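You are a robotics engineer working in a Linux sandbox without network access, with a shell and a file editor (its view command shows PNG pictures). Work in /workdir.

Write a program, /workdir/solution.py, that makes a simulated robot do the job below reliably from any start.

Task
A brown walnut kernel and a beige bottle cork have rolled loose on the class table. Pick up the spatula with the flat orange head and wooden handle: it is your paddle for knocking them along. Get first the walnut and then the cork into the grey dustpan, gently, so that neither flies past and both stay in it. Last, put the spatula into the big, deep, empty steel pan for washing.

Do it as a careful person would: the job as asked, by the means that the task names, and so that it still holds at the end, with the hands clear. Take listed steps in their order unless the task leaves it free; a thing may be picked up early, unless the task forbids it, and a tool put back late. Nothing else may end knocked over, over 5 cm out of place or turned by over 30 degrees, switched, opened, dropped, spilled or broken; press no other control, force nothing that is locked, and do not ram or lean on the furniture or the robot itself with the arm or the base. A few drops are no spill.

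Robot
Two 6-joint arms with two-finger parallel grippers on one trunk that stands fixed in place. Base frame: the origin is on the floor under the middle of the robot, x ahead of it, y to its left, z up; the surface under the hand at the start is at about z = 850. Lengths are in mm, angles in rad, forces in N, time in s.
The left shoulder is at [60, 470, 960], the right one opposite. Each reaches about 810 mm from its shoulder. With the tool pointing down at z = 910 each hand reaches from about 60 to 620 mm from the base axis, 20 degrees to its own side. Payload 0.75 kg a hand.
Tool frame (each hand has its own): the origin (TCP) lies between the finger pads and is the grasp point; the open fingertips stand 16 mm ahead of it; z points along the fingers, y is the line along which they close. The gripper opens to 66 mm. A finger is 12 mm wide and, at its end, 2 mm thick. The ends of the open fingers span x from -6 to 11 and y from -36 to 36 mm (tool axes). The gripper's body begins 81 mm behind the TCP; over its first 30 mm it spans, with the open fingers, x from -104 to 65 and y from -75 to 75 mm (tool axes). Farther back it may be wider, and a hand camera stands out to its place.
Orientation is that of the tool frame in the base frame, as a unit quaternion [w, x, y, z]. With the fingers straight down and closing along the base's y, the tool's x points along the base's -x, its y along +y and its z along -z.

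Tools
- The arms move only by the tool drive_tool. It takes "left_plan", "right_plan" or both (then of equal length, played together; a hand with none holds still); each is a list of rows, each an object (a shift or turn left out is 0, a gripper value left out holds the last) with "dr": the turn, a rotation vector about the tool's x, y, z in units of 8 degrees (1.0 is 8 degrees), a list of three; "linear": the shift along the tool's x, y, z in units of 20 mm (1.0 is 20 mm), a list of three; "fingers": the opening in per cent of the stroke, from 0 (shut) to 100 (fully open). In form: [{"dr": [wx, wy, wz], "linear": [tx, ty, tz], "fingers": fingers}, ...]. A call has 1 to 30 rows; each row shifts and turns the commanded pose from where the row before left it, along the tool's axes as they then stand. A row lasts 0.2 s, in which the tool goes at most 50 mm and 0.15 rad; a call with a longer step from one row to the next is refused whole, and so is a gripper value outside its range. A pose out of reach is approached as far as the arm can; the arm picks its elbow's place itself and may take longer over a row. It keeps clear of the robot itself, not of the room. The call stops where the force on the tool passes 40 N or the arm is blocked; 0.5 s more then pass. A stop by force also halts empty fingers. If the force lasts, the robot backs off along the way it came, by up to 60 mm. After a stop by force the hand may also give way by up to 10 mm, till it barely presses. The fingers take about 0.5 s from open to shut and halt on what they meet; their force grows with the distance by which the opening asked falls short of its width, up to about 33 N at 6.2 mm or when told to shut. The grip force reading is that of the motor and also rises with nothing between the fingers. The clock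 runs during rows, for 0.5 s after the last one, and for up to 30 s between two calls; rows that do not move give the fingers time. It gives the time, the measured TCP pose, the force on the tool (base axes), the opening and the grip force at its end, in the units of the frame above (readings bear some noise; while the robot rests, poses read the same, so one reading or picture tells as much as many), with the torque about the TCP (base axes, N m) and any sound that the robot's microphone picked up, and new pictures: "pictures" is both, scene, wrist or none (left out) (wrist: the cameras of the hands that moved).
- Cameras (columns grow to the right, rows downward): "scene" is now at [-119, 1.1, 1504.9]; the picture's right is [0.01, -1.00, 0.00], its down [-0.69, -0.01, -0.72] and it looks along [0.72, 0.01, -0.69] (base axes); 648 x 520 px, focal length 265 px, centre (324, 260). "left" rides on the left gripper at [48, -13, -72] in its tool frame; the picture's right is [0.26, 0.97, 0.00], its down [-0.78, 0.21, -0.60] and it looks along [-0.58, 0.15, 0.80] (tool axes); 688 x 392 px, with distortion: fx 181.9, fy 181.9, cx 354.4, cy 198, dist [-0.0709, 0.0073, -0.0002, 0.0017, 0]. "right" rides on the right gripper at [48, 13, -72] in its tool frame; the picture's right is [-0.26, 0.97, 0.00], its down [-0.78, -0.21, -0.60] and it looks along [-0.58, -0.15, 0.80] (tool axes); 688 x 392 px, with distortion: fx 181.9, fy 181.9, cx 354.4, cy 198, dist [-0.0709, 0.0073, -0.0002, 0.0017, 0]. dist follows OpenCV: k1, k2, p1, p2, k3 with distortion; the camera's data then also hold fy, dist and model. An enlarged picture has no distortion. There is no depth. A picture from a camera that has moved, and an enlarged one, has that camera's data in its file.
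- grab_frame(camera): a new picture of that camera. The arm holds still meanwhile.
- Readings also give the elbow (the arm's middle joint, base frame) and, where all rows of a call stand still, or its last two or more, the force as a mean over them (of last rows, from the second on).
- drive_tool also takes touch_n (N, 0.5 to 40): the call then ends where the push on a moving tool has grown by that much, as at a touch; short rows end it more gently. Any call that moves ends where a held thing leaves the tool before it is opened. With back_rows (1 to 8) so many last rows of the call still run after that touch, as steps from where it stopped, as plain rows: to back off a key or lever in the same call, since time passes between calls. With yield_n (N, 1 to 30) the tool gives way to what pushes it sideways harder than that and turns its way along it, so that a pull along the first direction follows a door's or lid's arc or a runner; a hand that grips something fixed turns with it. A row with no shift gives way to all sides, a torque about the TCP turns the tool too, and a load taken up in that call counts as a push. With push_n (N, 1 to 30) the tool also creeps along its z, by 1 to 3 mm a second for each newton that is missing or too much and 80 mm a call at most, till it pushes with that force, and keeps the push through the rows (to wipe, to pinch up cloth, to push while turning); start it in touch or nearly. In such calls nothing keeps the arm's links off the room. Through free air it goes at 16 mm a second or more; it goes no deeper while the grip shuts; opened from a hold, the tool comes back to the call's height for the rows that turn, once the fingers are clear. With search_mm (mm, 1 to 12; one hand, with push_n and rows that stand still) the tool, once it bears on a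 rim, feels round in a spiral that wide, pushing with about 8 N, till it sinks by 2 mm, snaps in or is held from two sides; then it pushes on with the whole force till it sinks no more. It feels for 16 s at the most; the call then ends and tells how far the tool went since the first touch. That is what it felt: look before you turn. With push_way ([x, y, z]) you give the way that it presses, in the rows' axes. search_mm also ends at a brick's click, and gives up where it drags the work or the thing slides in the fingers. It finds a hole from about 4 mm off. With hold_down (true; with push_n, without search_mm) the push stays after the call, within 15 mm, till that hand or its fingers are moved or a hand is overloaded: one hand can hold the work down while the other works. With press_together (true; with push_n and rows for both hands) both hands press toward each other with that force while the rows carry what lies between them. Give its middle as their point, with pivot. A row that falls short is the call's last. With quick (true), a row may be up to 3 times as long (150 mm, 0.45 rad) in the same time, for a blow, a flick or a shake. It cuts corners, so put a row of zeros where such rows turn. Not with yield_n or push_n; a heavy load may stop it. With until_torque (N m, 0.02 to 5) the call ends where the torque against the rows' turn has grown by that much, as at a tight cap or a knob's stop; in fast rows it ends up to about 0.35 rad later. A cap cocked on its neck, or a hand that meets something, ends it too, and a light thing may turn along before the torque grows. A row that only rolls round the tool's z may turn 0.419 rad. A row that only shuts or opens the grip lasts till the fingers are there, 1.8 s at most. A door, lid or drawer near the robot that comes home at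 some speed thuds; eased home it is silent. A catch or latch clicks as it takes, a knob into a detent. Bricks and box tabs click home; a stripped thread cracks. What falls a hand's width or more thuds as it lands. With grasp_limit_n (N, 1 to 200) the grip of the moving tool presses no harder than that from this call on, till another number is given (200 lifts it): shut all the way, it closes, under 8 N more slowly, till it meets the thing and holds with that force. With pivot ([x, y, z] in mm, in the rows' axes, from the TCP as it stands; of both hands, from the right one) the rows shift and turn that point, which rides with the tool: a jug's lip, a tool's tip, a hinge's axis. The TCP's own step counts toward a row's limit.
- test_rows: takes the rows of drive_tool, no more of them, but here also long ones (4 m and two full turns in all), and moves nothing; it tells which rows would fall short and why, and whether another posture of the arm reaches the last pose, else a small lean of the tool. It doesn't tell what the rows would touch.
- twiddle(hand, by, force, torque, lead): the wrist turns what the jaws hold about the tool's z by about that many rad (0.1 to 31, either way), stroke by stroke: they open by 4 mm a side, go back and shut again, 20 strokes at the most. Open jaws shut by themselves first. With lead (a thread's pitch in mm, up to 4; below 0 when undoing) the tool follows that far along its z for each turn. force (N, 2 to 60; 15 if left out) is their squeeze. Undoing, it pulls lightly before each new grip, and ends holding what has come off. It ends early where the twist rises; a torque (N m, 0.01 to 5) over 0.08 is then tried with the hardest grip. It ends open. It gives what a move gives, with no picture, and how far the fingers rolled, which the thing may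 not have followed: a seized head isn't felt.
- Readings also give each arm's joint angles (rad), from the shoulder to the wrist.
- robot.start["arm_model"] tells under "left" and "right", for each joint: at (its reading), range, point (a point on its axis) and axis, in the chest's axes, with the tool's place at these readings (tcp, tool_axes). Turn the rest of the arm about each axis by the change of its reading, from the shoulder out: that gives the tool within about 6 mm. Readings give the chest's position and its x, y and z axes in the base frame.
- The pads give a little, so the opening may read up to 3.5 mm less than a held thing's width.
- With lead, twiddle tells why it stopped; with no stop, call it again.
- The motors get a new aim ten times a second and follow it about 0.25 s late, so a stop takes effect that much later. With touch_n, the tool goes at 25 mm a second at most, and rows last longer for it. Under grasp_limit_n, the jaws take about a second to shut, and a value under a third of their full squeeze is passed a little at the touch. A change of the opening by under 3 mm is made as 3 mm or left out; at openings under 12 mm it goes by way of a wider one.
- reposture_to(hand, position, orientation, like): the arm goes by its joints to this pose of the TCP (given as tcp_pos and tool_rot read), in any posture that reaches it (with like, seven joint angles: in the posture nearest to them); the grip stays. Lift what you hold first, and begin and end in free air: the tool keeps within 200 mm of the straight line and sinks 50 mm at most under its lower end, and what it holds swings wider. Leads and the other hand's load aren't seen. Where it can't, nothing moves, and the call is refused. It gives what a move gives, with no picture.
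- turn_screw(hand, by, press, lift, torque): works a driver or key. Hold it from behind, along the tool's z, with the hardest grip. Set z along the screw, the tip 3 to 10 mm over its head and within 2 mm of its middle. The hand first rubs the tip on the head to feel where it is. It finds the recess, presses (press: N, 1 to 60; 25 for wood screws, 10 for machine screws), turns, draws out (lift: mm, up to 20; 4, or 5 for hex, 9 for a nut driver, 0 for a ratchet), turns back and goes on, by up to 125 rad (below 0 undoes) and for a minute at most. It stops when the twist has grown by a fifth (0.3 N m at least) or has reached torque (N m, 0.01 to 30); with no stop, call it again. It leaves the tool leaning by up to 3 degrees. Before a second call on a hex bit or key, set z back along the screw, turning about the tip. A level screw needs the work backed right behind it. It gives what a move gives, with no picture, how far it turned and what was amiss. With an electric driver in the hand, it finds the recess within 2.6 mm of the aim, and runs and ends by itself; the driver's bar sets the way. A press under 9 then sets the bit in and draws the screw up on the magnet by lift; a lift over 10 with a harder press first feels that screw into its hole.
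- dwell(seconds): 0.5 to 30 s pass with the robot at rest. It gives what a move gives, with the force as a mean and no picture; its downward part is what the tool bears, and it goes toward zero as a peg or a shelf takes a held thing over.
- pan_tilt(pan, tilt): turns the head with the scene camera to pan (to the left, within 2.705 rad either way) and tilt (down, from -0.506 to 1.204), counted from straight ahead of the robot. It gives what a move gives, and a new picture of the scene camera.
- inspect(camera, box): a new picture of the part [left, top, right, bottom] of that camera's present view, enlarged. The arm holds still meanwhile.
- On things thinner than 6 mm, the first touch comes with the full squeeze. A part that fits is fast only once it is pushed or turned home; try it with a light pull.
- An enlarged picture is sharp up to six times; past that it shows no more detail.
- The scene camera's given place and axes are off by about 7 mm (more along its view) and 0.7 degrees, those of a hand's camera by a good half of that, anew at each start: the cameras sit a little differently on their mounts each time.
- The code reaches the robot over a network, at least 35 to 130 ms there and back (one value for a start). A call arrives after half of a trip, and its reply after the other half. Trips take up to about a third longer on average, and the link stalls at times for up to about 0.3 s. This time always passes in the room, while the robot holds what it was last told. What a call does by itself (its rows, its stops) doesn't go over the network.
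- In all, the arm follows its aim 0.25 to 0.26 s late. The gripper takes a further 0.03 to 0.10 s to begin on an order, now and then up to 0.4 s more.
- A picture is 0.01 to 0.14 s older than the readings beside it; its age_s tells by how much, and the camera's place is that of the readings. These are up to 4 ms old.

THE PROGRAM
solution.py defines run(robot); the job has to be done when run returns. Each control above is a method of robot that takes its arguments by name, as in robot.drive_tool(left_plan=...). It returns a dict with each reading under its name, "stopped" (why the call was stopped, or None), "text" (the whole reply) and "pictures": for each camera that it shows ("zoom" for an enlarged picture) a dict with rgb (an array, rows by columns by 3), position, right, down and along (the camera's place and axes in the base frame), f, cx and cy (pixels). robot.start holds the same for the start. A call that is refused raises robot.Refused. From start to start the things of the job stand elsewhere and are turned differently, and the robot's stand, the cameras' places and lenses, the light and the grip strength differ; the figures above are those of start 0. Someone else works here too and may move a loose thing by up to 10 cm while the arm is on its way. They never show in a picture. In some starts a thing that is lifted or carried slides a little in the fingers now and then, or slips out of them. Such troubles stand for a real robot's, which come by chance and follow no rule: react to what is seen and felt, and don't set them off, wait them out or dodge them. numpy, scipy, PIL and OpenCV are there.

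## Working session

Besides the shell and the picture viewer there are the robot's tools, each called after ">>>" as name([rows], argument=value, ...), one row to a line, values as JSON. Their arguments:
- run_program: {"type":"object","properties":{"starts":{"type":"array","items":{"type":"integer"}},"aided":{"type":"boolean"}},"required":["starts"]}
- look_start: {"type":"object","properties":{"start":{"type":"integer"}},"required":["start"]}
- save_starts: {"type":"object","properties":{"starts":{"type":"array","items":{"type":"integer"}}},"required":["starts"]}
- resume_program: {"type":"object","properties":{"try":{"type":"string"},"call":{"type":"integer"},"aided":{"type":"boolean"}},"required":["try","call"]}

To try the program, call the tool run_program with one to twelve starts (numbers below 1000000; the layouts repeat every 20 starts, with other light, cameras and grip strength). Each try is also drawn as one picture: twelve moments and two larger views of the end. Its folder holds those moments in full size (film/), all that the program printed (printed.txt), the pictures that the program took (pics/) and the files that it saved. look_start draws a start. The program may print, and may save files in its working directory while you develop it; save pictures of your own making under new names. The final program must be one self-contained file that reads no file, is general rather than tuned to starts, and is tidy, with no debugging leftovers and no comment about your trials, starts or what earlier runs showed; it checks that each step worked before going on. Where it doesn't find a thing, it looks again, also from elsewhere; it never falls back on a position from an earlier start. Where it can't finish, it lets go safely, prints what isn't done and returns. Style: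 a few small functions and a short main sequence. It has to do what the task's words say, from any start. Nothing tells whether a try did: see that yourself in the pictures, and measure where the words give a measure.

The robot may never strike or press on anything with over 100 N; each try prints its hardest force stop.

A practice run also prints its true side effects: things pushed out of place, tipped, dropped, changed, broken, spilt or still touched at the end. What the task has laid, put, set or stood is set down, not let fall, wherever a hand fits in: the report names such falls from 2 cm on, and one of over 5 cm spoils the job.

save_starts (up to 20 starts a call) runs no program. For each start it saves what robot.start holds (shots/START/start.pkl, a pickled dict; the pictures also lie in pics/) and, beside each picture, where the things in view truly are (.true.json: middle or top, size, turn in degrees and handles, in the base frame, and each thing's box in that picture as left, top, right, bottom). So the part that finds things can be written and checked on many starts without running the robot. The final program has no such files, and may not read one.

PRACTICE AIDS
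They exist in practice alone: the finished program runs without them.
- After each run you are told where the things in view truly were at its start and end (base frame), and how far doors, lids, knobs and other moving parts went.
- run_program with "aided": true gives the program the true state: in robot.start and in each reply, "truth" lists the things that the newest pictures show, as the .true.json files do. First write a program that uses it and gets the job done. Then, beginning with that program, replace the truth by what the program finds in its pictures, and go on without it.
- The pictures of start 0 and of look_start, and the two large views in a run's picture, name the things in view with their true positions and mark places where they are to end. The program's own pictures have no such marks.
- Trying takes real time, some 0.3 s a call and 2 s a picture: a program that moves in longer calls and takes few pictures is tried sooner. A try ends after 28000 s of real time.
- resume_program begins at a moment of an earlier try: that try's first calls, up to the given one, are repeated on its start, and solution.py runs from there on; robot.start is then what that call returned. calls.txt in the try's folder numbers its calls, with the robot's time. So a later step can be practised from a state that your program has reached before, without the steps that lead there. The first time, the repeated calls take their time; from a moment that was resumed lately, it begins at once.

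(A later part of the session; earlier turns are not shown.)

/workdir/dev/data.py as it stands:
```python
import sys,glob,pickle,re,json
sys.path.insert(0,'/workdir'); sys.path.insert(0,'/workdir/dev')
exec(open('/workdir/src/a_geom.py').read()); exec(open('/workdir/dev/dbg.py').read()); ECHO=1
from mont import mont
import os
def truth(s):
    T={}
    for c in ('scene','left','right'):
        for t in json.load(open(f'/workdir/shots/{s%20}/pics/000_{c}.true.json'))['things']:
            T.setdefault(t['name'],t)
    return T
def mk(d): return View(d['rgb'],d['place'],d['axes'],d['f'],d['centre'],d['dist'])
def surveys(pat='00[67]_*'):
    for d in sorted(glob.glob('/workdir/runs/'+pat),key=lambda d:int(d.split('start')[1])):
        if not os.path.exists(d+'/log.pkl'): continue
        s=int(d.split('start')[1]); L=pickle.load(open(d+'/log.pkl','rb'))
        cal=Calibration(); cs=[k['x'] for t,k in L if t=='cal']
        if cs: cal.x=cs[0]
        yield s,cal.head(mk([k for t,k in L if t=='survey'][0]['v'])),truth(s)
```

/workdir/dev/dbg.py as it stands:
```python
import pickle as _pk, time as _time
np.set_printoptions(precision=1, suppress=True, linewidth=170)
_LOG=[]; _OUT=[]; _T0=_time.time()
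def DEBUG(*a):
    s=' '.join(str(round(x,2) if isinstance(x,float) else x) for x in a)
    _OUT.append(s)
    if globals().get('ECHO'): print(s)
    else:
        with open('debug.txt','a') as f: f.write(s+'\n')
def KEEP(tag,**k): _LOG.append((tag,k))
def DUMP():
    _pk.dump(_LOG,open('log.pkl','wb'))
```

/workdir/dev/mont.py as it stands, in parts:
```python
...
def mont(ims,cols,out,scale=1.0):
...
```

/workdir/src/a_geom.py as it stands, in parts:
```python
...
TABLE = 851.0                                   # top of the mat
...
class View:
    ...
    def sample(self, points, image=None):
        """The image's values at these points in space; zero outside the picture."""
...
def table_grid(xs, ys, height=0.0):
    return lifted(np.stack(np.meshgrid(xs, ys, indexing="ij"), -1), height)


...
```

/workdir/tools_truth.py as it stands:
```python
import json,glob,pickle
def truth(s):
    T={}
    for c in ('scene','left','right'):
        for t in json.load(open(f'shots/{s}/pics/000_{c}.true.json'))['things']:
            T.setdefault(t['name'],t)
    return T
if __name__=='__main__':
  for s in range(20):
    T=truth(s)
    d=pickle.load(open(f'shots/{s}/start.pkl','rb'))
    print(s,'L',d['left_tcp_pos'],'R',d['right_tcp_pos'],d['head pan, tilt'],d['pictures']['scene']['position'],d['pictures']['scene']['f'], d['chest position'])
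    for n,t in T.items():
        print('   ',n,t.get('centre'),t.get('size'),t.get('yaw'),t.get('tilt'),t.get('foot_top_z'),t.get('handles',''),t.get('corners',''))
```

```bash
cd /workdir && cat dev/e6.py; cat /tmp/t6.py; cat /tmp/t9.py; python3 tools_truth.py
```

```text
PAD=np.array([6,0,12.]); inv=np.linalg.inv
def held(x):
    alpha,lever,off,side,yaw=x
    R=turn_y(-np.pi/2-alpha)@turn_z(yaw)
    return frame(PAD+R@[lever,side,off],R)
def flat(view,f=260):
    v=View(None,view.place,view.axes,f,np.array([200.,330]))
    px=np.stack(np.meshgrid(np.arange(400),np.arange(480)),-1)
    pts=view.place+np.concatenate([(px-v.centre)/f,np.ones((480,400,1))],-1)@view.axes.T
    v.rgb=view.sample(pts); return v
def inhand(cal,m,x0):
    _,tilt,shift,_=cal.arm('left')
    v=flat(m.placed(m.place+shift,turn(tilt)@m.axes))
    w=wood(v.rgb); dark=ramp(v.rgb.max(-1).astype(float),70,40)
    ev=Evidence(v,w-(1-w)*(1-0.9*dark))
    near,far=bar(-235,-170,14.5,9),bar(-170,-75,14.5,9,0)
    def score(x):
        P=held(x)
        return ev.inside(put(P,near))+4*ev.inside(put(P,far)) -((x[2]+1.5)**2*10+x[3]**2*10+(x[4]/0.03)**2*3+(x[1]-x0[1])**2*3)
    return max((climb(score,x0+[da,0,0,0,0],[0.05,3,1,1,0.02]) for da in (-0.15,0,0.15)),key=score)
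def blade(p,psi,theta,gap):
    R=turn_z(rad(psi))@turn_y(rad(theta))
    return frame(lifted(p,gap-(BLADE@R.T)[:,2].min()),R)
def up(P,h): return frame(UP*h)@P
VAR={267.1:((90,90),(180,90)),270.4:((90,115),(180,70)),305.0:((90,70),(0,50)),258.3:((90,100),(0,25))}
def run(robot):
    try: run2(robot)
    finally: DUMP()
def run2(robot):
    var=VAR[round(robot.start['pictures']['scene']['f'],1)]; DEBUG('variant',var)
    cal=Calibration(); L,R=Arm(robot,'left',cal),Arm(robot,'right',cal)
    for a in (L,R): a.reposture(rad([0,-25,87,0,115,0]))
    head=Head(robot,cal); ov=head.survey(); KEEP('survey',v=vars(ov))
    T={}; S={'x':np.array([rad(50),190,-1.5,0,0])}
    def upd(r):
        for t in r.get('truth') or []: T[t['name']]=t
    def look(p,name,tag='',fit=True):
        half=np.array([324,260])*head.wide.f/1500; m=head.wide.pixels(np.array(p,float))
        r=robot.inspect(camera='scene',box=np.r_[m-half,m+half].astype(int).tolist()); upd(r)
        seen=name in [t['name'] for t in r.get('truth') or []]
        r2=robot.grab_frame(camera='left'); upd(r2); seen2=name in [t['name'] for t in r2.get('truth') or []]
        v=View.of(r2['pictures']['left']).placed(L.mount.place,L.mount.axes)
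        x=inhand(cal,v,S['x']) if fit else S['x']
        s=T['dough spatula']; W=L.pose()@held(x); o=T[name]
        KEEP('look',v=vars(cal.head(View.of(r['pictures']['zoom']))),T=dict(T),tag2=tag); KEEP('hand',v=vars(v),q=L.q,x=cal.x.copy(),T=dict(T),tag2=tag)
        DEBUG(tag,'t',L.reply['clock'],'al %.1f lev %.1f off %.1f'%(np.degrees(x[0]),x[1],x[2]),'tip',W[:2,3],'low %.1f true %d'%(put(W,BLADE)[:,2].min()-TABLE,s['foot_top_z'][0]-TABLE),'cerr',put(W,np.array([-117.5,0,0]))-s['centre'],'| obj',np.array(o['centre']).astype(int),o['tilt'],'*' if seen or seen2 else '','dp',T['dustpan']['centre'][:2])
        return x
    def sight():
        v=L.picture(); KEEP('sight',v=vars(v),q=L.q); return cal.update('left',L.q,v,ov)
    upd(robot.start)
    for q in ([43,15,65,0,100,43],[40,5,95,30,30,140],[40,20,75,-20,60,-60]):
        L.swing(rad(q)); sight()
    s=T['dough spatula']; a=heading(rad(s['yaw'])); SP=frame(lifted(np.array(s['centre'])+a*117.5,4.5),turn_z(rad(s['yaw'])))
    G=SP@inv(held(S['x'])); low=np.array([11,0,16.]); G=up(G,TABLE+1.5-put(G,low)[2])
    L.swing(L.joints(up(G,70)),fingers=65); sight()
    L.line(up(G,15)); L.line(G,5); L.settle(G,low); DEBUG('at grasp',(L.pose()-G)[:3,3],(inv(L.pose())@SP)[:3,3],held(S['x'])[:3,3])
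    L.grip(0); S['x']=look(G[:3,3],'dough spatula','shut')
    L.line(up(G,30),8); L.line(up(G,170))
    def push(name,to,cfg,lip=None,gap=3.5):
        o=np.array(T[name]['centre'],float); d=lifted(to)-lifted(o); n=np.linalg.norm(d); u=d/n
        ang=np.degrees(np.arctan2(u[1],u[0])); psi=cfg[0]+ang-(90 if lip is None else 0)
        p0=lifted(o-u*36)
        tool=lambda p,g: blade(p,psi,cfg[1],g)@inv(held(S['x']))
        DEBUG('push',name,ang,n,np.degrees(L.joints(tool(p0,80))),np.degrees(L.joints(tool(lifted(to),gap))))
        L.swing(L.joints(tool(p0,110))); L.line(tool(p0,40)); sight(); S['x']=look(p0+UP*30,name,'hover')
        tip=held(S['x'])[:3,3]
        L.line(tool(p0,gap+4),6); L.settle(tool(p0,gap),tip); look(p0+UP*30,name,'down')
        if lip is None:
            N=int((n+18)/20)+1
            for k in range(1,N+1):
                p=p0+u*(n+18)*k/N; L.line(tool(p,gap),7)
                if k%3==0 or k==N: look(p+UP*30,name,'mid')
        else:
            for x in lip+np.array([-45,-32,-26,-20,-14,-8,-2,6,16,30,50,70]):
                if x<p0[0]+3: continue
                p=p0+u*(x-p0[0])/u[0]; L.line(tool(p,gap+6*ramp(x-lip,-30,-5)),5); look(p+UP*30,name,'lip%+d'%(x-lip))
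        L.line(tool(p-u*12,gap+16),8); L.line(tool(p-u*12,120)); look(p,name,'after')
    for name,y in (('walnut kernel',330),('bottle cork',280)):
        push(name,[325,y],var[0])
        o=T[name]['centre']
        push(name,[460,o[1]+10],var[1],T['dustpan']['centre'][0]-171.5)
    L.reposture(rad([0,-25,87,0,115,0])); look([450,330,860],'bottle cork','final',False)
exec(open('/workdir/solution.py').read()); ECHO=1
import pickle,sys; sys.path.insert(0,'dev'); from mont import mont
def mk(d): return View(d['rgb'],d['place'],d['axes'],d['f'],d['centre'],d['dist'])
def fit(v,x0,W,wj,bev):
    w=wood(v.rgb); dark=ramp(v.rgb.max(-1).astype(float),70,40)
    ev=Evidence(v,w-(1-w)*(1-0.9*dark))
    near,far,end=bar(-235,-170,W,9,bev),bar(-170,-76,W,9,bev),bar(-110,-76,8,9,0)
    def score(x):
        P=held(x)
        return ev.inside(put(P,near))+3*ev.inside(put(P,far))+wj*ev.inside(put(P,end)) -((x[2]+1.5)**2*3+x[3]**2*10+(x[4]/0.03)**2*3+(x[1]-x0[1])**2*3)
    return max((climb(score,x0+[da,0,0,0,0],[0.05,3,1,1,0.02]) for da in (-0.1,0.1)),key=score)
D={s:[k for t,k in pickle.load(open(f'runs/009_start{s}/log.pkl','rb')) if t=='hand'] for s in (49,69,89,109)}
for W,wj,bev in ((14.5,30,1.5),(15,30,1.5),(15.5,30,1.5)):
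  print('W',W,wj)
  for s,H in D.items():
    cal=Calibration(); out=[]
    for i,k in enumerate(H[:27]):
        if k['tag2'] not in('shut','down','hover','after') : continue
        cal.x=k['x']; m=mk(k['v']); off,tilt,shift,base=cal.arm('left')
        x=fit(flat(m.placed(m.place+shift,turn(tilt)@m.axes)),np.array([rad(47),190,-1.5,0,0]),W,wj,bev)
        tcp,ax=forward('left',k['q']+off); P=frame(tcp+base,ax)@held(x); t=k['T']['dough spatula']
        out.append('%s a%.1f l%.0f o%.1f z%.1f/%.1f'%(k['tag2'][0],np.degrees(x[0]),x[1],x[2],put(P,np.array([-117.5,0,0]))[2]-t['centre'][2],put(P,bar(-80,0,52,8,0))[:,2].min()-t['foot_top_z'][0]))
    print(s,' | '.join(out))
exec(open('/workdir/dev/data.py').read()); exec(open('/workdir/src/c_fit.py').read())
S=pickle.load(open('/tmp/surv.pkl','rb'))
def flat(x,y,yaw,h=0): return frame(lifted([x,y],h),turn_z(yaw))
def dashes(*paths,n=12):
    out=[]
    for path in paths:
        for a,b in zip(path[:-1],path[1:]):
            p=np.linspace(a,b,n+1); out+=list(zip(p[:-1],p[1:]))
    return np.array(out)
class Edges:
    def __init__(s,view,sigma):
        im=blur(np.log(view.rgb+15.0),sigma); s.view=view; s.g=[(np.gradient(im,axis=a)*sigma).astype(np.float32) for a in (1,0)]
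    def on(s,d):
        p=s.view.pixels(d); t=p[:,1]-p[:,0]; t/=np.linalg.norm(t,axis=1,keepdims=True)+1e-9
        gx,gy=(s.view.sample(d.mean(1),g) for g in s.g)
        c=np.linalg.norm(gx*t[:,1:]-gy*t[:,:1],axis=1)
        return np.mean(c/(c+0.2))
def dp(m):
    W,D,Z,B,H,K,F,FZ=m
    return dashes([(0,-W,0),(0,W,0)],[(D,-W,Z),(D,W,Z)],[(F,-W,FZ),(K,-W,H),(B,-W,H),(B,W,H),(K,W,H),(F,W,FZ)])
m=np.array([121,44.5,5,216,50,166,10,10.]); E={}; P={}
for s,(v,T) in S.items():
    v=mk(v); E[s]=[Edges(v,g) for g in (2.5,1.3)]; t=T['dustpan']; c=np.array(t['centre'])+171.5*heading(rad(t['yaw'])); P[s]=np.array([c[0],c[1]-4,rad(t['yaw']+180)])
P0=dict(P)
for it,l in enumerate((0,1,1,1)):
    d=dp(m)
    for s in S: P[s]=climb(lambda x:E[s][l].on(put(flat(*x),d)),P[s],[3,3,0.02],0.05)
    F={s:flat(*P[s]) for s in S}
    m=climb(lambda m:(lambda d:sum(E[s][l].on(put(F[s],d)) for s in S))(dp(m)),m,[2,2,2,3,3,10,3,2],0.1); print(m)
for s in []: print(s,(P[s]-P0[s])*[1,1,57.3],round(E[s][1].on(put(F[s],dp(m))),2))
ims=[]
for s in (23,28,33,27,25,26):
    v=mk(S[s][0]); p=v.pixels(np.array(S[s][1]['dustpan']['centre']))
    im=cv2.resize((255*(cv2.getRectSubPix(v.rgb,(341,301),(float(p[0]),float(p[1])))[...,::-1]/255.)**0.7).astype(np.uint8),None,fx=1.8,fy=1.8,interpolation=cv2.INTER_CUBIC)
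    extra=np.array([(x,y,z) for x in (240,280,320,343) for y in (-12,12) for z in (50,)]+[(m[3],y,0) for y in (-m[0],m[0])])
    for q in v.pixels(put(F[s],np.vstack([dp(m).mean(1),extra]))): cv2.circle(im,tuple((((q-p+[170,150])+0.5)*1.8*16-8).astype(int)),18,(0,255,0),-1,cv2.LINE_AA,4)
    ims.append(im)
mont(ims,3,'v/a.png')

print(np.array([(P[s]-P0[s])*[1,1,57.3] for s in S]).T)
def pan(m): a,b=m; return dashes([(a,b,100),(-a,b,100),(-a,-b,100),(a,-b,100),(a,b,100)])
m=np.array([129,96.5]); P={s:np.array([*T['deep steel pan']['centre'][:2],rad(T['deep steel pan']['yaw'])]) for s,(v,T) in S.items()}; P0=dict(P)
for l in (0,1,1):
    d=pan(m)
    for s in S: P[s]=climb(lambda x:E[s][l].on(put(flat(*x),d)),P[s],[3,3,0.02],0.05)
    F={s:flat(*P[s]) for s in S}
    m=climb(lambda m:(lambda d:sum(E[s][l].on(put(F[s],d)) for s in S))(pan(m)),m,[1,1],0.1); print(m)
print(np.array([(P[s]-P0[s])*[1,1,57.3] for s in S]).T, [round(E[s][1].on(put(F[s],pan(m))),2) for s in S])
ims=ims[:3]
for s in (20,33,31):
    v=mk(S[s][0]); g=put(F[s],np.stack(np.broadcast_arrays(np.arange(-153,153,0.5)[None],-np.arange(-120,120,0.5)[:,None],100),-1))
    im=v.sample(g)[...,::-1].copy()
    for x in (-120,-110,110,120): cv2.circle(im,(int((x+153)*2),240),1,(0,255,0),-1)
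    for y in (-90,-80,80,90): cv2.circle(im,(306,int((y+120)*2)),1,(0,255,0),-1)
    ims.append(im)
mont(ims,3,'v/a.png')
0 L [274.8, 94.9, 1136.3] R [311.5, -169.5, 1136.4] [0.012, 0.768] [-1.1900e+02  1.1000e+00  1.5049e+03] 264.9 [-0.1, -0.0, 960.0]
    dough spatula [432.0, -61.0, 856.0] [235.0, 52.0, 9.0] -69.0 0 [851.0, 860.0]  
    walnut kernel [494.0, 129.0, 855.0] [30.0, 22.0, 14.0] 57.0 23 [842.0, 869.0]  
    dustpan [587.0, 290.0, 883.0] [343.0, 245.0, 64.0] 180.0 0 [851.0, 915.0] [[706.0, 289.0, 900.0]] 
    bottle cork [557.0, -48.0, 865.0] [26.0, 26.0, 30.0] 115.0 0 [850.0, 880.0]  
    deep steel pan [503.0, -309.0, 901.0] [259.0, 194.0, 100.0] 5.0 0 [851.0, 951.0]  
    baking mat [550.0, 53.0, 851.0] None None None None  [[300.0, -292.0, 851.0], [799.0, -292.0, 851.0], [800.0, 398.0, 851.0], [300.0, 398.0, 851.0]]
1 L [295.4, 195.7, 1137.2] R [281.9, -68.6, 1135.3] [-0.066, 0.73] [-117.3   -5.9 1508.2] 297.7 [-0.0, 0.1, 960.0]
    dough spatula [341.0, -27.0, 856.0] [235.0, 52.0, 9.0] -175.0 0 [851.0, 860.0]  
    walnut kernel [359.0, 110.0, 855.0] [30.0, 22.0, 14.0] -174.0 23 [842.0, 869.0]  
    dustpan [537.0, 290.0, 883.0] [343.0, 245.0, 64.0] 180.0 0 [851.0, 915.0] [[656.0, 290.0, 900.0]] 
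    bottle cork [450.0, 80.0, 865.0] [26.0, 26.0, 30.0] -180.0 0 [850.0, 880.0]  
    deep steel pan [500.0, -250.0, 901.0] [259.0, 194.0, 100.0] -90.0 0 [851.0, 951.0]  
    baking mat [500.0, 53.0, 851.0] None None None None  [[250.0, -292.0, 851.0], [750.0, -292.0, 851.0], [750.0, 398.0, 851.0], [250.0, 398.0, 851.0]]
2 L [265.2, 118.4, 1136.1] R [281.0, -73.9, 1135.6] [-0.003, 0.974] [-1.3110e+02 -2.0000e-01  1.4879e+03] 269.0 [-0.2, 0.0, 959.9]
    dough spatula [298.0, -166.0, 856.0] [235.0, 52.0, 9.0] 93.0 0 [851.0, 860.0]  
    walnut kernel [412.0, 136.0, 855.0] [30.0, 22.0, 14.0] -169.0 24 [841.0, 869.0]  
    dustpan [537.0, 290.0, 883.0] [343.0, 245.0, 64.0] 180.0 0 [851.0, 915.0] [[656.0, 290.0, 900.0]] 
    bottle cork [482.0, 121.0, 865.0] [26.0, 26.0, 30.0] -91.0 0 [850.0, 880.0]  
    deep steel pan [565.0, -309.0, 901.0] [259.0, 194.0, 100.0] -79.0 0 [851.0, 951.0]  
    baking mat [500.0, 53.0, 851.0] None None None None  [[250.0, -292.0, 851.0], [749.0, -290.0, 851.0], [750.0, 398.0, 851.0], [250.0, 398.0, 851.0]]
3 L [283.1, 66.4, 1134.9] R [261.6, -124.3, 1136.6] [-0.211, 0.782] [-121.6  -18.2 1503.6] 283.9 [-0.0, 0.0, 959.9]
    dough spatula [302.0, -183.0, 856.0] [235.0, 52.0, 9.0] -96.0 2 [850.0, 862.0]  
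    walnut kernel [339.0, 77.0, 856.0] [30.0, 22.0, 14.0] 165.0 20 [843.0, 868.0]  
    dustpan [588.0, 190.0, 883.0] [343.0, 245.0, 64.0] 180.0 0 [851.0, 915.0] [[706.0, 190.0, 900.0]] 
    bottle cork [456.0, 5.0, 865.0] [26.0, 26.0, 30.0] 75.0 0 [850.0, 880.0]  
    deep steel pan [522.0, -263.0, 901.0] [259.0, 194.0, 100.0] -157.0 0 [851.0, 951.0]  
    baking mat [550.0, -47.0, 851.0] None None None None  [[300.0, -392.0, 851.0], [800.0, -392.0, 851.0], [800.0, 297.0, 851.0], [300.0, 298.0, 851.0]]
4 L [312.4, 168.1, 1136.2] R [277.3, -84.4, 1135.8] [-0.019, 0.789] [-120.1   -1.6 1502.9] 322.9 [-0.0, 0.3, 960.0]
    dough spatula [391.0, -19.0, 856.0] [235.0, 52.0, 9.0] -19.0 0 [851.0, 860.0]  
    walnut kernel [422.0, 98.0, 856.0] [30.0, 22.0, 14.0] 61.0 18 [843.0, 868.0]  
    dustpan [588.0, 340.0, 883.0] [343.0, 245.0, 64.0] 180.0 0 [851.0, 915.0] [[706.0, 340.0, 900.0]] 
    bottle cork [474.0, 116.0, 865.0] [26.0, 26.0, 30.0] -144.0 0 [850.0, 880.0]  
    deep steel pan [598.0, -255.0, 901.0] [259.0, 194.0, 100.0] 108.0 0 [851.0, 951.0]  
    baking mat [550.0, 103.0, 851.0] None None None None  [[300.0, -242.0, 851.0], [800.0, -242.0, 851.0], [800.0, 448.0, 851.0], [300.0, 448.0, 851.0]]
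5 L [276.3, 90.3, 1136.0] R [266.0, -115.8, 1136.6] [-0.072, 0.817] [-121.8   -6.1 1500.6] 315.1 [0.0, -0.1, 960.0]
    dough spatula [406.0, -46.0, 856.0] [235.0, 52.0, 9.0] 0.0 0 [851.0, 860.0]  
    walnut kernel [417.0, 34.0, 855.0] [30.0, 22.0, 14.0] 156.0 23 [842.0, 869.0]  
    dustpan [607.0, 274.0, 883.0] [343.0, 245.0, 64.0] -1.0 0 [851.0, 915.0] [[489.0, 277.0, 900.0]] 
    bottle cork [529.0, 40.0, 865.0] [26.0, 26.0, 30.0] 131.0 0 [850.0, 880.0]  
    deep steel pan [648.0, -330.0, 901.0] [259.0, 194.0, 100.0] -167.0 0 [851.0, 951.0]  
    baking mat [600.0, 53.0, 851.0] None None None None  [[350.0, -292.0, 851.0], [850.0, -292.0, 851.0], [850.0, 398.0, 851.0], [350.0, 398.0, 851.0]]
6 L [281.6, 215.7, 1158.9] R [278.4, -82.4, 1136.2] [0.066, 0.813] [-121.6    5.7 1500.8] 318.7 [0.0, -0.2, 960.1]
    dough spatula [301.0, -16.0, 856.0] [235.0, 52.0, 9.0] -112.0 0 [851.0, 861.0]  
    walnut kernel [371.0, 174.0, 856.0] [30.0, 22.0, 14.0] -38.0 18 [843.0, 868.0]  
    dustpan [502.0, 366.0, 883.0] [343.0, 245.0, 64.0] 176.0 0 [851.0, 915.0] [[620.0, 357.0, 900.0]] 
    bottle cork [531.0, 161.0, 865.0] [26.0, 26.0, 30.0] -114.0 0 [850.0, 880.0]  
    deep steel pan [592.0, -244.0, 901.0] [259.0, 194.0, 100.0] -83.0 0 [851.0, 951.0]  
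    baking mat [500.0, 103.0, 851.0] None None None None  [[250.0, -242.0, 851.0], [750.0, -242.0, 851.0], [750.0, 448.0, 851.0], [250.0, 448.0, 851.0]]
7 L [264.4, 119.9, 1136.4] R [275.2, -92.4, 1136.1] [-0.007, 0.833] [-1.2240e+02 -6.0000e-01  1.4992e+03] 289.9 [-0.0, 0.1, 959.9]
    dough spatula [329.0, -95.0, 856.0] [235.0, 52.0, 9.0] -53.0 0 [851.0, 860.0]  
    walnut kernel [453.0, 108.0, 856.0] [30.0, 22.0, 14.0] 132.0 19 [843.0, 868.0]  
    dustpan [453.0, 290.0, 883.0] [343.0, 245.0, 64.0] 172.0 0 [851.0, 915.0] [[571.0, 272.0, 900.0]] 
    bottle cork [606.0, 75.0, 865.0] [26.0, 26.0, 30.0] 85.0 0 [850.0, 880.0]  
    deep steel pan [588.0, -302.0, 901.0] [259.0, 194.0, 100.0] 124.0 0 [851.0, 951.0]  
    baking mat [550.0, 53.0, 851.0] None None None None  [[300.0, -292.0, 851.0], [800.0, -292.0, 851.0], [800.0, 398.0, 851.0], [300.0, 398.0, 851.0]]
8 L [297.5, 192.9, 1137.3] R [281.2, -72.7, 1135.3] [0.131, 0.644] [-114.3   12.2 1516.1] 258.5 [0.0, -0.0, 959.9]
    dough spatula [484.0, -30.0, 856.0] [235.0, 52.0, 9.0] 152.0 0 [851.0, 860.0]  
    walnut kernel [567.0, 173.0, 856.0] [30.0, 22.0, 14.0] -123.0 18 [843.0, 868.0]  
    dustpan [533.0, 352.0, 883.0] [343.0, 245.0, 64.0] -1.0 0 [851.0, 915.0] [[414.0, 354.0, 900.0]] 
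    bottle cork [558.0, 80.0, 865.0] [26.0, 26.0, 30.0] 28.0 0 [850.0, 880.0]  
    deep steel pan [654.0, -313.0, 901.0] [259.0, 194.0, 100.0] 177.0 0 [851.0, 951.0]  
9 L [258.3, 132.4, 1136.0] R [272.0, -100.7, 1135.8] [0.016, 0.916] [-1.2740e+02  1.3000e+00  1.4924e+03] 302.8 [-0.1, -0.1, 960.0]
    dough spatula [342.0, -80.0, 856.0] [235.0, 52.0, 9.0] -85.0 0 [851.0, 860.0]  
    walnut kernel [338.0, 161.0, 855.0] [30.0, 22.0, 14.0] -19.0 23 [842.0, 869.0]  
    dustpan [547.0, 357.0, 883.0] [343.0, 245.0, 64.0] -179.0 0 [851.0, 915.0] [[666.0, 358.0, 900.0]] 
    bottle cork [330.0, 75.0, 865.0] [26.0, 26.0, 30.0] 96.0 0 [850.0, 880.0]  
    deep steel pan [523.0, -311.0, 901.0] [259.0, 194.0, 100.0] -97.0 0 [851.0, 951.0]  
    baking mat [500.0, 103.0, 851.0] None None None None  [[250.0, -242.0, 851.0], [750.0, -242.0, 851.0], [750.0, 448.0, 851.0], [250.0, 448.0, 851.0]]
10 L [280.6, 75.4, 1136.0] R [290.9, -202.2, 1173.5] [-0.079, 0.702] [-116.1   -7.1 1510.8] 279.8 [-0.1, -0.2, 960.0]
    dough spatula [326.0, -155.0, 856.0] [235.0, 52.0, 9.0] -82.0 0 [851.0, 860.0]  
    walnut kernel [305.0, 69.0, 856.0] [30.0, 22.0, 14.0] -149.0 19 [843.0, 868.0]  
    dustpan [582.0, 193.0, 883.0] [343.0, 245.0, 64.0] -173.0 0 [851.0, 915.0] [[700.0, 207.0, 900.0]] 
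    bottle cork [559.0, -27.0, 865.0] [26.0, 26.0, 30.0] 60.0 0 [850.0, 880.0]  
    deep steel pan [596.0, -445.0, 901.0] [259.0, 194.0, 100.0] -70.0 0 [851.0, 951.0]  
    baking mat [550.0, -47.0, 851.0] None None None None  [[300.0, -392.0, 851.0], [800.0, -392.0, 851.0], [800.0, 298.0, 851.0], [300.0, 298.0, 851.0]]
11 L [283.3, 63.4, 1135.8] R [286.5, -209.4, 1137.5] [-0.049, 0.857] [-124.    -4.1 1497.1] 273.6 [-0.0, -0.1, 960.0]
    dough spatula [394.0, -113.0, 856.0] [235.0, 52.0, 9.0] 3.0 0 [851.0, 860.0]  
    walnut kernel [319.0, -33.0, 855.0] [30.0, 22.0, 14.0] -95.0 24 [841.0, 869.0]  
    dustpan [588.0, 190.0, 883.0] [343.0, 245.0, 64.0] 180.0 0 [851.0, 915.0] [[706.0, 190.0, 900.0]] 
    bottle cork [456.0, 19.0, 865.0] [26.0, 26.0, 30.0] -80.0 0 [850.0, 880.0]  
    deep steel pan [547.0, -458.0, 901.0] [259.0, 194.0, 100.0] -135.0 0 [851.0, 951.0]  
    baking mat [550.0, -47.0, 851.0] None None None None  [[300.0, -392.0, 851.0], [800.0, -392.0, 851.0], [800.0, 298.0, 851.0], [300.0, 298.0, 851.0]]
12 L [267.1, 113.7, 1136.4] R [264.4, -119.9, 1136.8] [-0.051, 0.852] [-123.7   -4.1 1497.6] 258.9 [-0.0, -0.3, 960.1]
    dough spatula [319.0, -65.0, 856.0] [235.0, 52.0, 9.0] -79.0 0 [851.0, 860.0]  
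    walnut kernel [338.0, 184.0, 856.0] [30.0, 22.0, 14.0] -31.0 18 [843.0, 868.0]  
    dustpan [588.0, 290.0, 883.0] [343.0, 245.0, 64.0] 180.0 0 [851.0, 915.0] [[706.0, 289.0, 900.0]] 
    bottle cork [618.0, 87.0, 865.0] [26.0, 26.0, 30.0] -174.0 0 [850.0, 880.0]  
    deep steel pan [627.0, -317.0, 901.0] [259.0, 194.0, 100.0] -66.0 0 [851.0, 951.0]  
    baking mat [550.0, 53.0, 851.0] None None None None  [[300.0, -292.0, 851.0], [800.0, -292.0, 851.0], [800.0, 398.0, 851.0], [300.0, 398.0, 851.0]]
13 L [275.8, 91.3, 1136.1] R [269.6, -107.3, 1135.7] [-0.136, 0.796] [-121.3  -11.7 1502.3] 317.3 [-0.0, 0.2, 960.0]
    dough spatula [300.0, -92.0, 856.0] [235.0, 52.0, 9.0] 161.0 0 [851.0, 860.0]  
    walnut kernel [352.0, 33.0, 855.0] [30.0, 22.0, 14.0] -2.0 23 [842.0, 869.0]  
    dustpan [492.0, 225.0, 883.0] [343.0, 245.0, 64.0] 8.0 0 [851.0, 915.0] [[375.0, 208.0, 900.0]] 
    bottle cork [399.0, 22.0, 865.0] [26.0, 26.0, 30.0] 64.0 0 [850.0, 880.0]  
    deep steel pan [432.0, -359.0, 901.0] [259.0, 194.0, 100.0] 147.0 0 [851.0, 951.0]  
    baking mat [500.0, 3.0, 851.0] None None None None  [[250.0, -342.0, 851.0], [750.0, -342.0, 851.0], [750.0, 348.0, 851.0], [250.0, 348.0, 851.0]]
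14 L [304.8, 180.8, 1136.8] R [267.4, -112.4, 1136.2] [0.021, 0.963] [-130.4    1.6 1488.7] 275.6 [0.1, -0.0, 960.0]
    dough spatula [401.0, -11.0, 856.0] [235.0, 52.0, 9.0] 180.0 0 [851.0, 860.0]  
    walnut kernel [513.0, 133.0, 856.0] [30.0, 22.0, 14.0] 72.0 18 [843.0, 868.0]  
    dustpan [587.0, 290.0, 883.0] [343.0, 245.0, 64.0] 180.0 0 [851.0, 915.0] [[706.0, 289.0, 900.0]] 
    bottle cork [572.0, 26.0, 865.0] [26.0, 26.0, 30.0] -91.0 0 [850.0, 880.0]  
    deep steel pan [519.0, -313.0, 901.0] [259.0, 194.0, 100.0] 178.0 0 [851.0, 951.0]  
    baking mat [550.0, 53.0, 851.0] None None None None  [[300.0, -292.0, 851.0], [800.0, -292.0, 851.0], [800.0, 398.0, 851.0], [300.0, 398.0, 851.0]]
15 L [283.1, 64.5, 1136.0] R [264.2, -119.0, 1135.7] [0.087, 0.925] [-128.2    6.8 1491.7] 304.3 [0.1, 0.1, 959.9]
    dough spatula [483.0, -144.0, 856.0] [235.0, 52.0, 9.0] -157.0 0 [851.0, 860.0]  
    walnut kernel [447.0, 25.0, 855.0] [30.0, 22.0, 14.0] 140.0 23 [842.0, 869.0]  
    dustpan [574.0, 252.0, 883.0] [343.0, 245.0, 64.0] 174.0 0 [851.0, 915.0] [[692.0, 240.0, 900.0]] 
    bottle cork [578.0, 17.0, 865.0] [26.0, 26.0, 30.0] -60.0 0 [850.0, 880.0]  
    deep steel pan [647.0, -416.0, 901.0] [259.0, 194.0, 100.0] 84.0 0 [851.0, 951.0]  
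    baking mat [600.0, 3.0, 851.0] None None None None  [[350.0, -342.0, 851.0], [850.0, -342.0, 851.0], [850.0, 348.0, 851.0], [350.0, 348.0, 851.0]]
16 L [279.7, 78.6, 1136.0] R [256.3, -135.9, 1137.0] [-0.052, 0.836] [-122.8   -4.3 1498.9] 298.0 [-0.0, 0.1, 959.8]
    dough spatula [314.0, -100.0, 856.0] [235.0, 52.0, 9.0] -80.0 0 [851.0, 860.0]  
    walnut kernel [311.0, 60.0, 855.0] [30.0, 22.0, 14.0] -115.0 24 [841.0, 869.0]  
    dustpan [533.0, 252.0, 883.0] [343.0, 245.0, 64.0] 171.0 0 [851.0, 915.0] [[650.0, 234.0, 900.0]] 
    bottle cork [551.0, 38.0, 866.0] [26.0, 26.0, 30.0] -39.0 0 [851.0, 881.0]  
    deep steel pan [492.0, -340.0, 901.0] [259.0, 194.0, 100.0] -92.0 0 [851.0, 951.0]  
    baking mat [500.0, 3.0, 851.0] None None None None  [[250.0, -342.0, 851.0], [750.0, -342.0, 851.0], [750.0, 348.0, 851.0], [251.0, 346.0, 851.0]]
17 L [274.8, 93.3, 1136.5] R [258.0, -132.6, 1136.8] [-0.061, 0.86] [-124.2   -5.1 1496.9] 309.1 [0.0, -0.1, 959.9]
    dough spatula [315.0, -104.0, 856.0] [235.0, 52.0, 9.0] -96.0 0 [851.0, 860.0]  
    walnut kernel [387.0, 34.0, 856.0] [30.0, 22.0, 14.0] -154.0 18 [843.0, 868.0]  
    dustpan [523.0, 239.0, 883.0] [343.0, 245.0, 64.0] 170.0 0 [851.0, 915.0] [[640.0, 219.0, 900.0]] 
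    bottle cork [522.0, 10.0, 865.0] [26.0, 26.0, 30.0] 108.0 0 [850.0, 880.0]  
    deep steel pan [541.0, -367.0, 901.0] [259.0, 194.0, 100.0] -169.0 0 [851.0, 951.0]  
    baking mat [550.0, 3.0, 851.0] None None None None  [[300.0, -342.0, 851.0], [800.0, -342.0, 851.0], [800.0, 348.0, 851.0], [300.0, 348.0, 851.0]]
18 L [310.5, 171.5, 1161.8] R [267.7, -111.4, 1136.1] [-0.002, 0.735] [-1.1750e+02 -2.0000e-01  1.5077e+03] 310.6 [0.1, 0.1, 960.0]
    dough spatula [332.0, -56.0, 856.0] [235.0, 52.0, 9.0] 3.0 0 [851.0, 860.0]  
    walnut kernel [400.0, 21.0, 856.0] [30.0, 22.0, 14.0] 56.0 27 [841.0, 870.0]  
    dustpan [453.0, 235.0, 883.0] [343.0, 245.0, 64.0] -179.0 0 [851.0, 915.0] [[572.0, 237.0, 900.0]] 
    bottle cork [309.0, 28.0, 865.0] [26.0, 26.0, 30.0] 97.0 0 [850.0, 880.0]  
    deep steel pan [590.0, -210.0, 901.0] [259.0, 194.0, 100.0] -95.0 0 [851.0, 951.0]  
    baking mat [500.0, 3.0, 851.0] None None None None  [[250.0, -342.0, 851.0], [750.0, -342.0, 851.0], [750.0, 348.0, 851.0], [251.0, 347.0, 851.0]]
19 L [278.9, 80.4, 1136.1] R [257.6, -133.4, 1136.9] [-0.194, 0.831] [-123.9  -16.2 1499.3] 287.4 [0.1, -0.1, 959.9]
    dough spatula [441.0, -127.0, 856.0] [235.0, 52.0, 9.0] -175.0 0 [851.0, 860.0]  
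    walnut kernel [459.0, 10.0, 855.0] [30.0, 22.0, 14.0] -174.0 23 [842.0, 869.0]  
    dustpan [637.0, 190.0, 883.0] [343.0, 245.0, 64.0] 180.0 0 [851.0, 915.0] [[756.0, 190.0, 900.0]] 
    bottle cork [550.0, -20.0, 865.0] [26.0, 26.0, 30.0] -180.0 0 [850.0, 880.0]  
    deep steel pan [600.0, -350.0, 901.0] [259.0, 194.0, 100.0] -90.0 0 [851.0, 951.0]  
```

```bash
cd /workdir && cat dev/mont.py; ls /tmp/*.py /tmp/*.pkl; cat > /tmp/v1.py <<'E'
exec(open('/workdir/dev/data.py').read())
S=pickle.load(open('/tmp/surv.pkl','rb'))
ims=[]
for s in S:
    v=mk(S[s][0]); g=table_grid(np.arange(900,150,-2.5),np.arange(600,-620,-2.5))
    im=v.sample(g)[...,::-1].copy(); cv2.putText(im,str(s),(5,20),0,0.7,(255,255,255),2); ims.append(im)
mont(ims,4,'v/a.png')
E
python3 /tmp/v1.py
```

```text
import sys,cv2,numpy as np
def mont(ims,cols,out,scale=1.0):
    ims=[cv2.imread(i) if isinstance(i,str) else i for i in ims]
    ims=[cv2.resize(i,None,fx=scale,fy=scale,interpolation=cv2.INTER_AREA if scale<1 else cv2.INTER_CUBIC) if scale!=1 else i for i in ims]
    h=max(i.shape[0] for i in ims); w=max(i.shape[1] for i in ims)
    rows=(len(ims)+cols-1)//cols
    M=np.zeros((rows*h,cols*w,3),np.uint8)
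    for k,i in enumerate(ims):
        if i.ndim==2: i=np.dstack([i]*3)
        M[k//cols*h:k//cols*h+i.shape[0],k%cols*w:k%cols*w+i.shape[1]]=i
    cv2.imwrite(out,M)
if __name__=='__main__':
    mont(sys.argv[4:],int(sys.argv[2]),sys.argv[1],float(sys.argv[3]))
/tmp/surv.pkl
/tmp/t1.py
/tmp/t2.py
/tmp/t3.py
/tmp/t4.py
/tmp/t5.py
/tmp/t6.py
/tmp/t7.py
/tmp/t8.py
/tmp/t9.py
```

View /workdir/v/a.png

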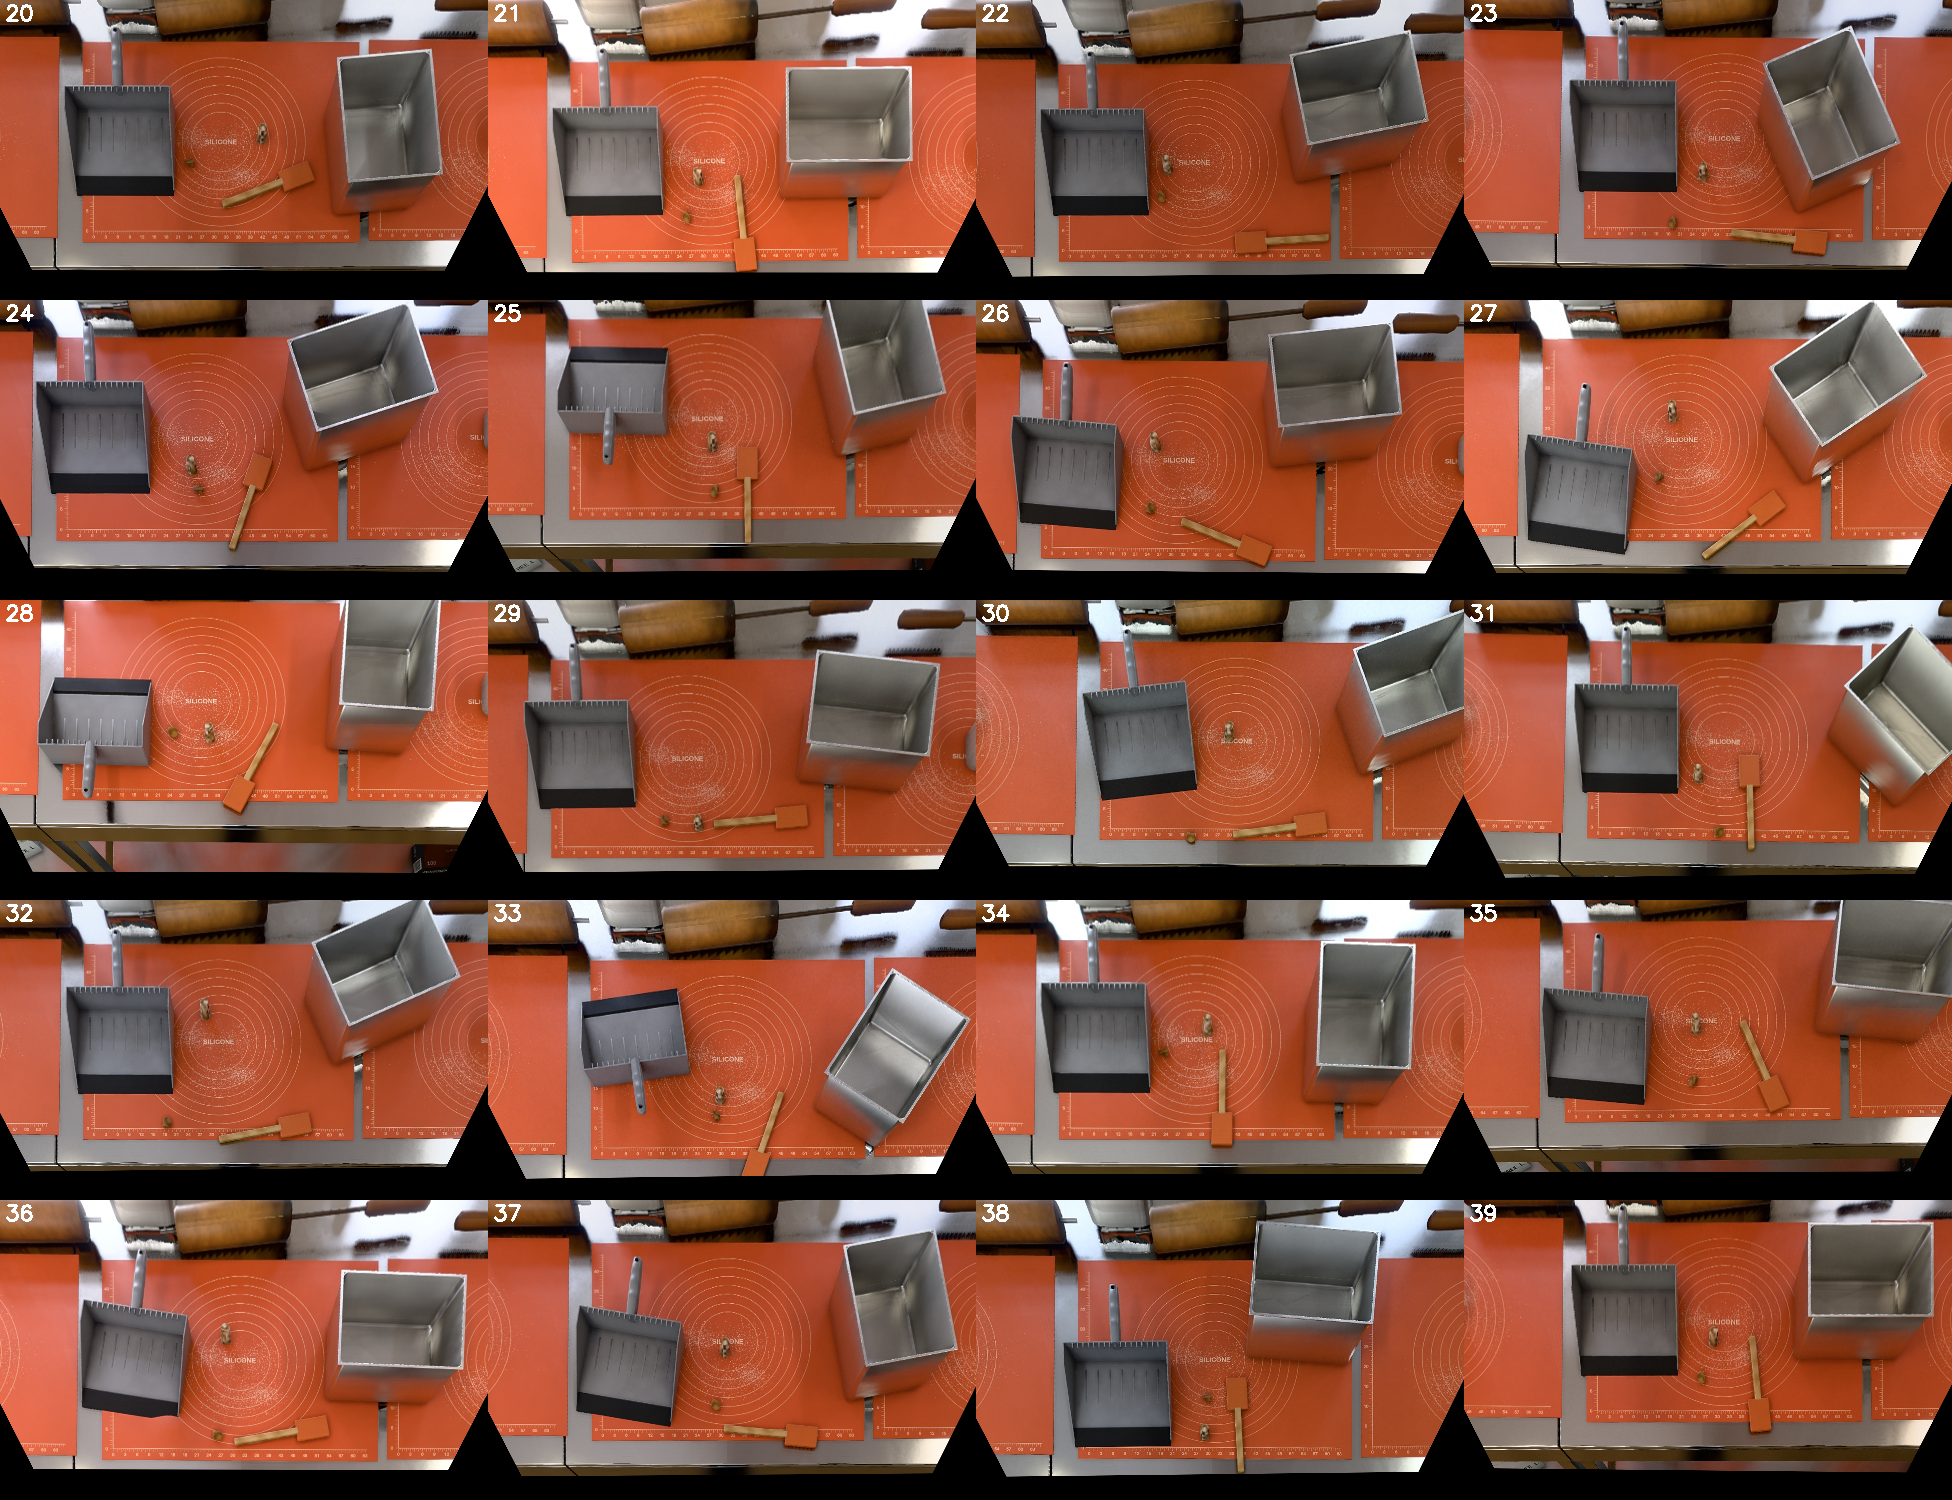

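```bash
cd /workdir && cat > /tmp/v2.py <<'E'
exec(open('/workdir/dev/data.py').read())
S=pickle.load(open('/tmp/surv.pkl','rb'))
ims=[]
def crop(v,p,half=36):
    g=table_grid(p[0]+np.arange(half,-half,-0.5),p[1]+np.arange(half,-half,-0.5),p[2]-TABLE)
    return v.sample(g)[...,::-1].copy()
for n in ('walnut kernel','bottle cork'):
  for s in S:
    v=mk(S[s][0]); ims.append(crop(v,S[s][1][n]['centre']))
for s in (49,69,89,109):
    L=pickle.load(open(f'runs/009_start{s}/log.pkl','rb'))
    A=[k for t,k in L if t=='look' and k['tag2'] in('after','final')]
    for k in A[-4:]:
        for n in ('walnut kernel','bottle cork'): ims.append(crop(mk(k['v']),k['T'][n]['centre']))
mont(ims,10,'v/a.png')
E
python3 /tmp/v2.py
```

```text
(no output)
```

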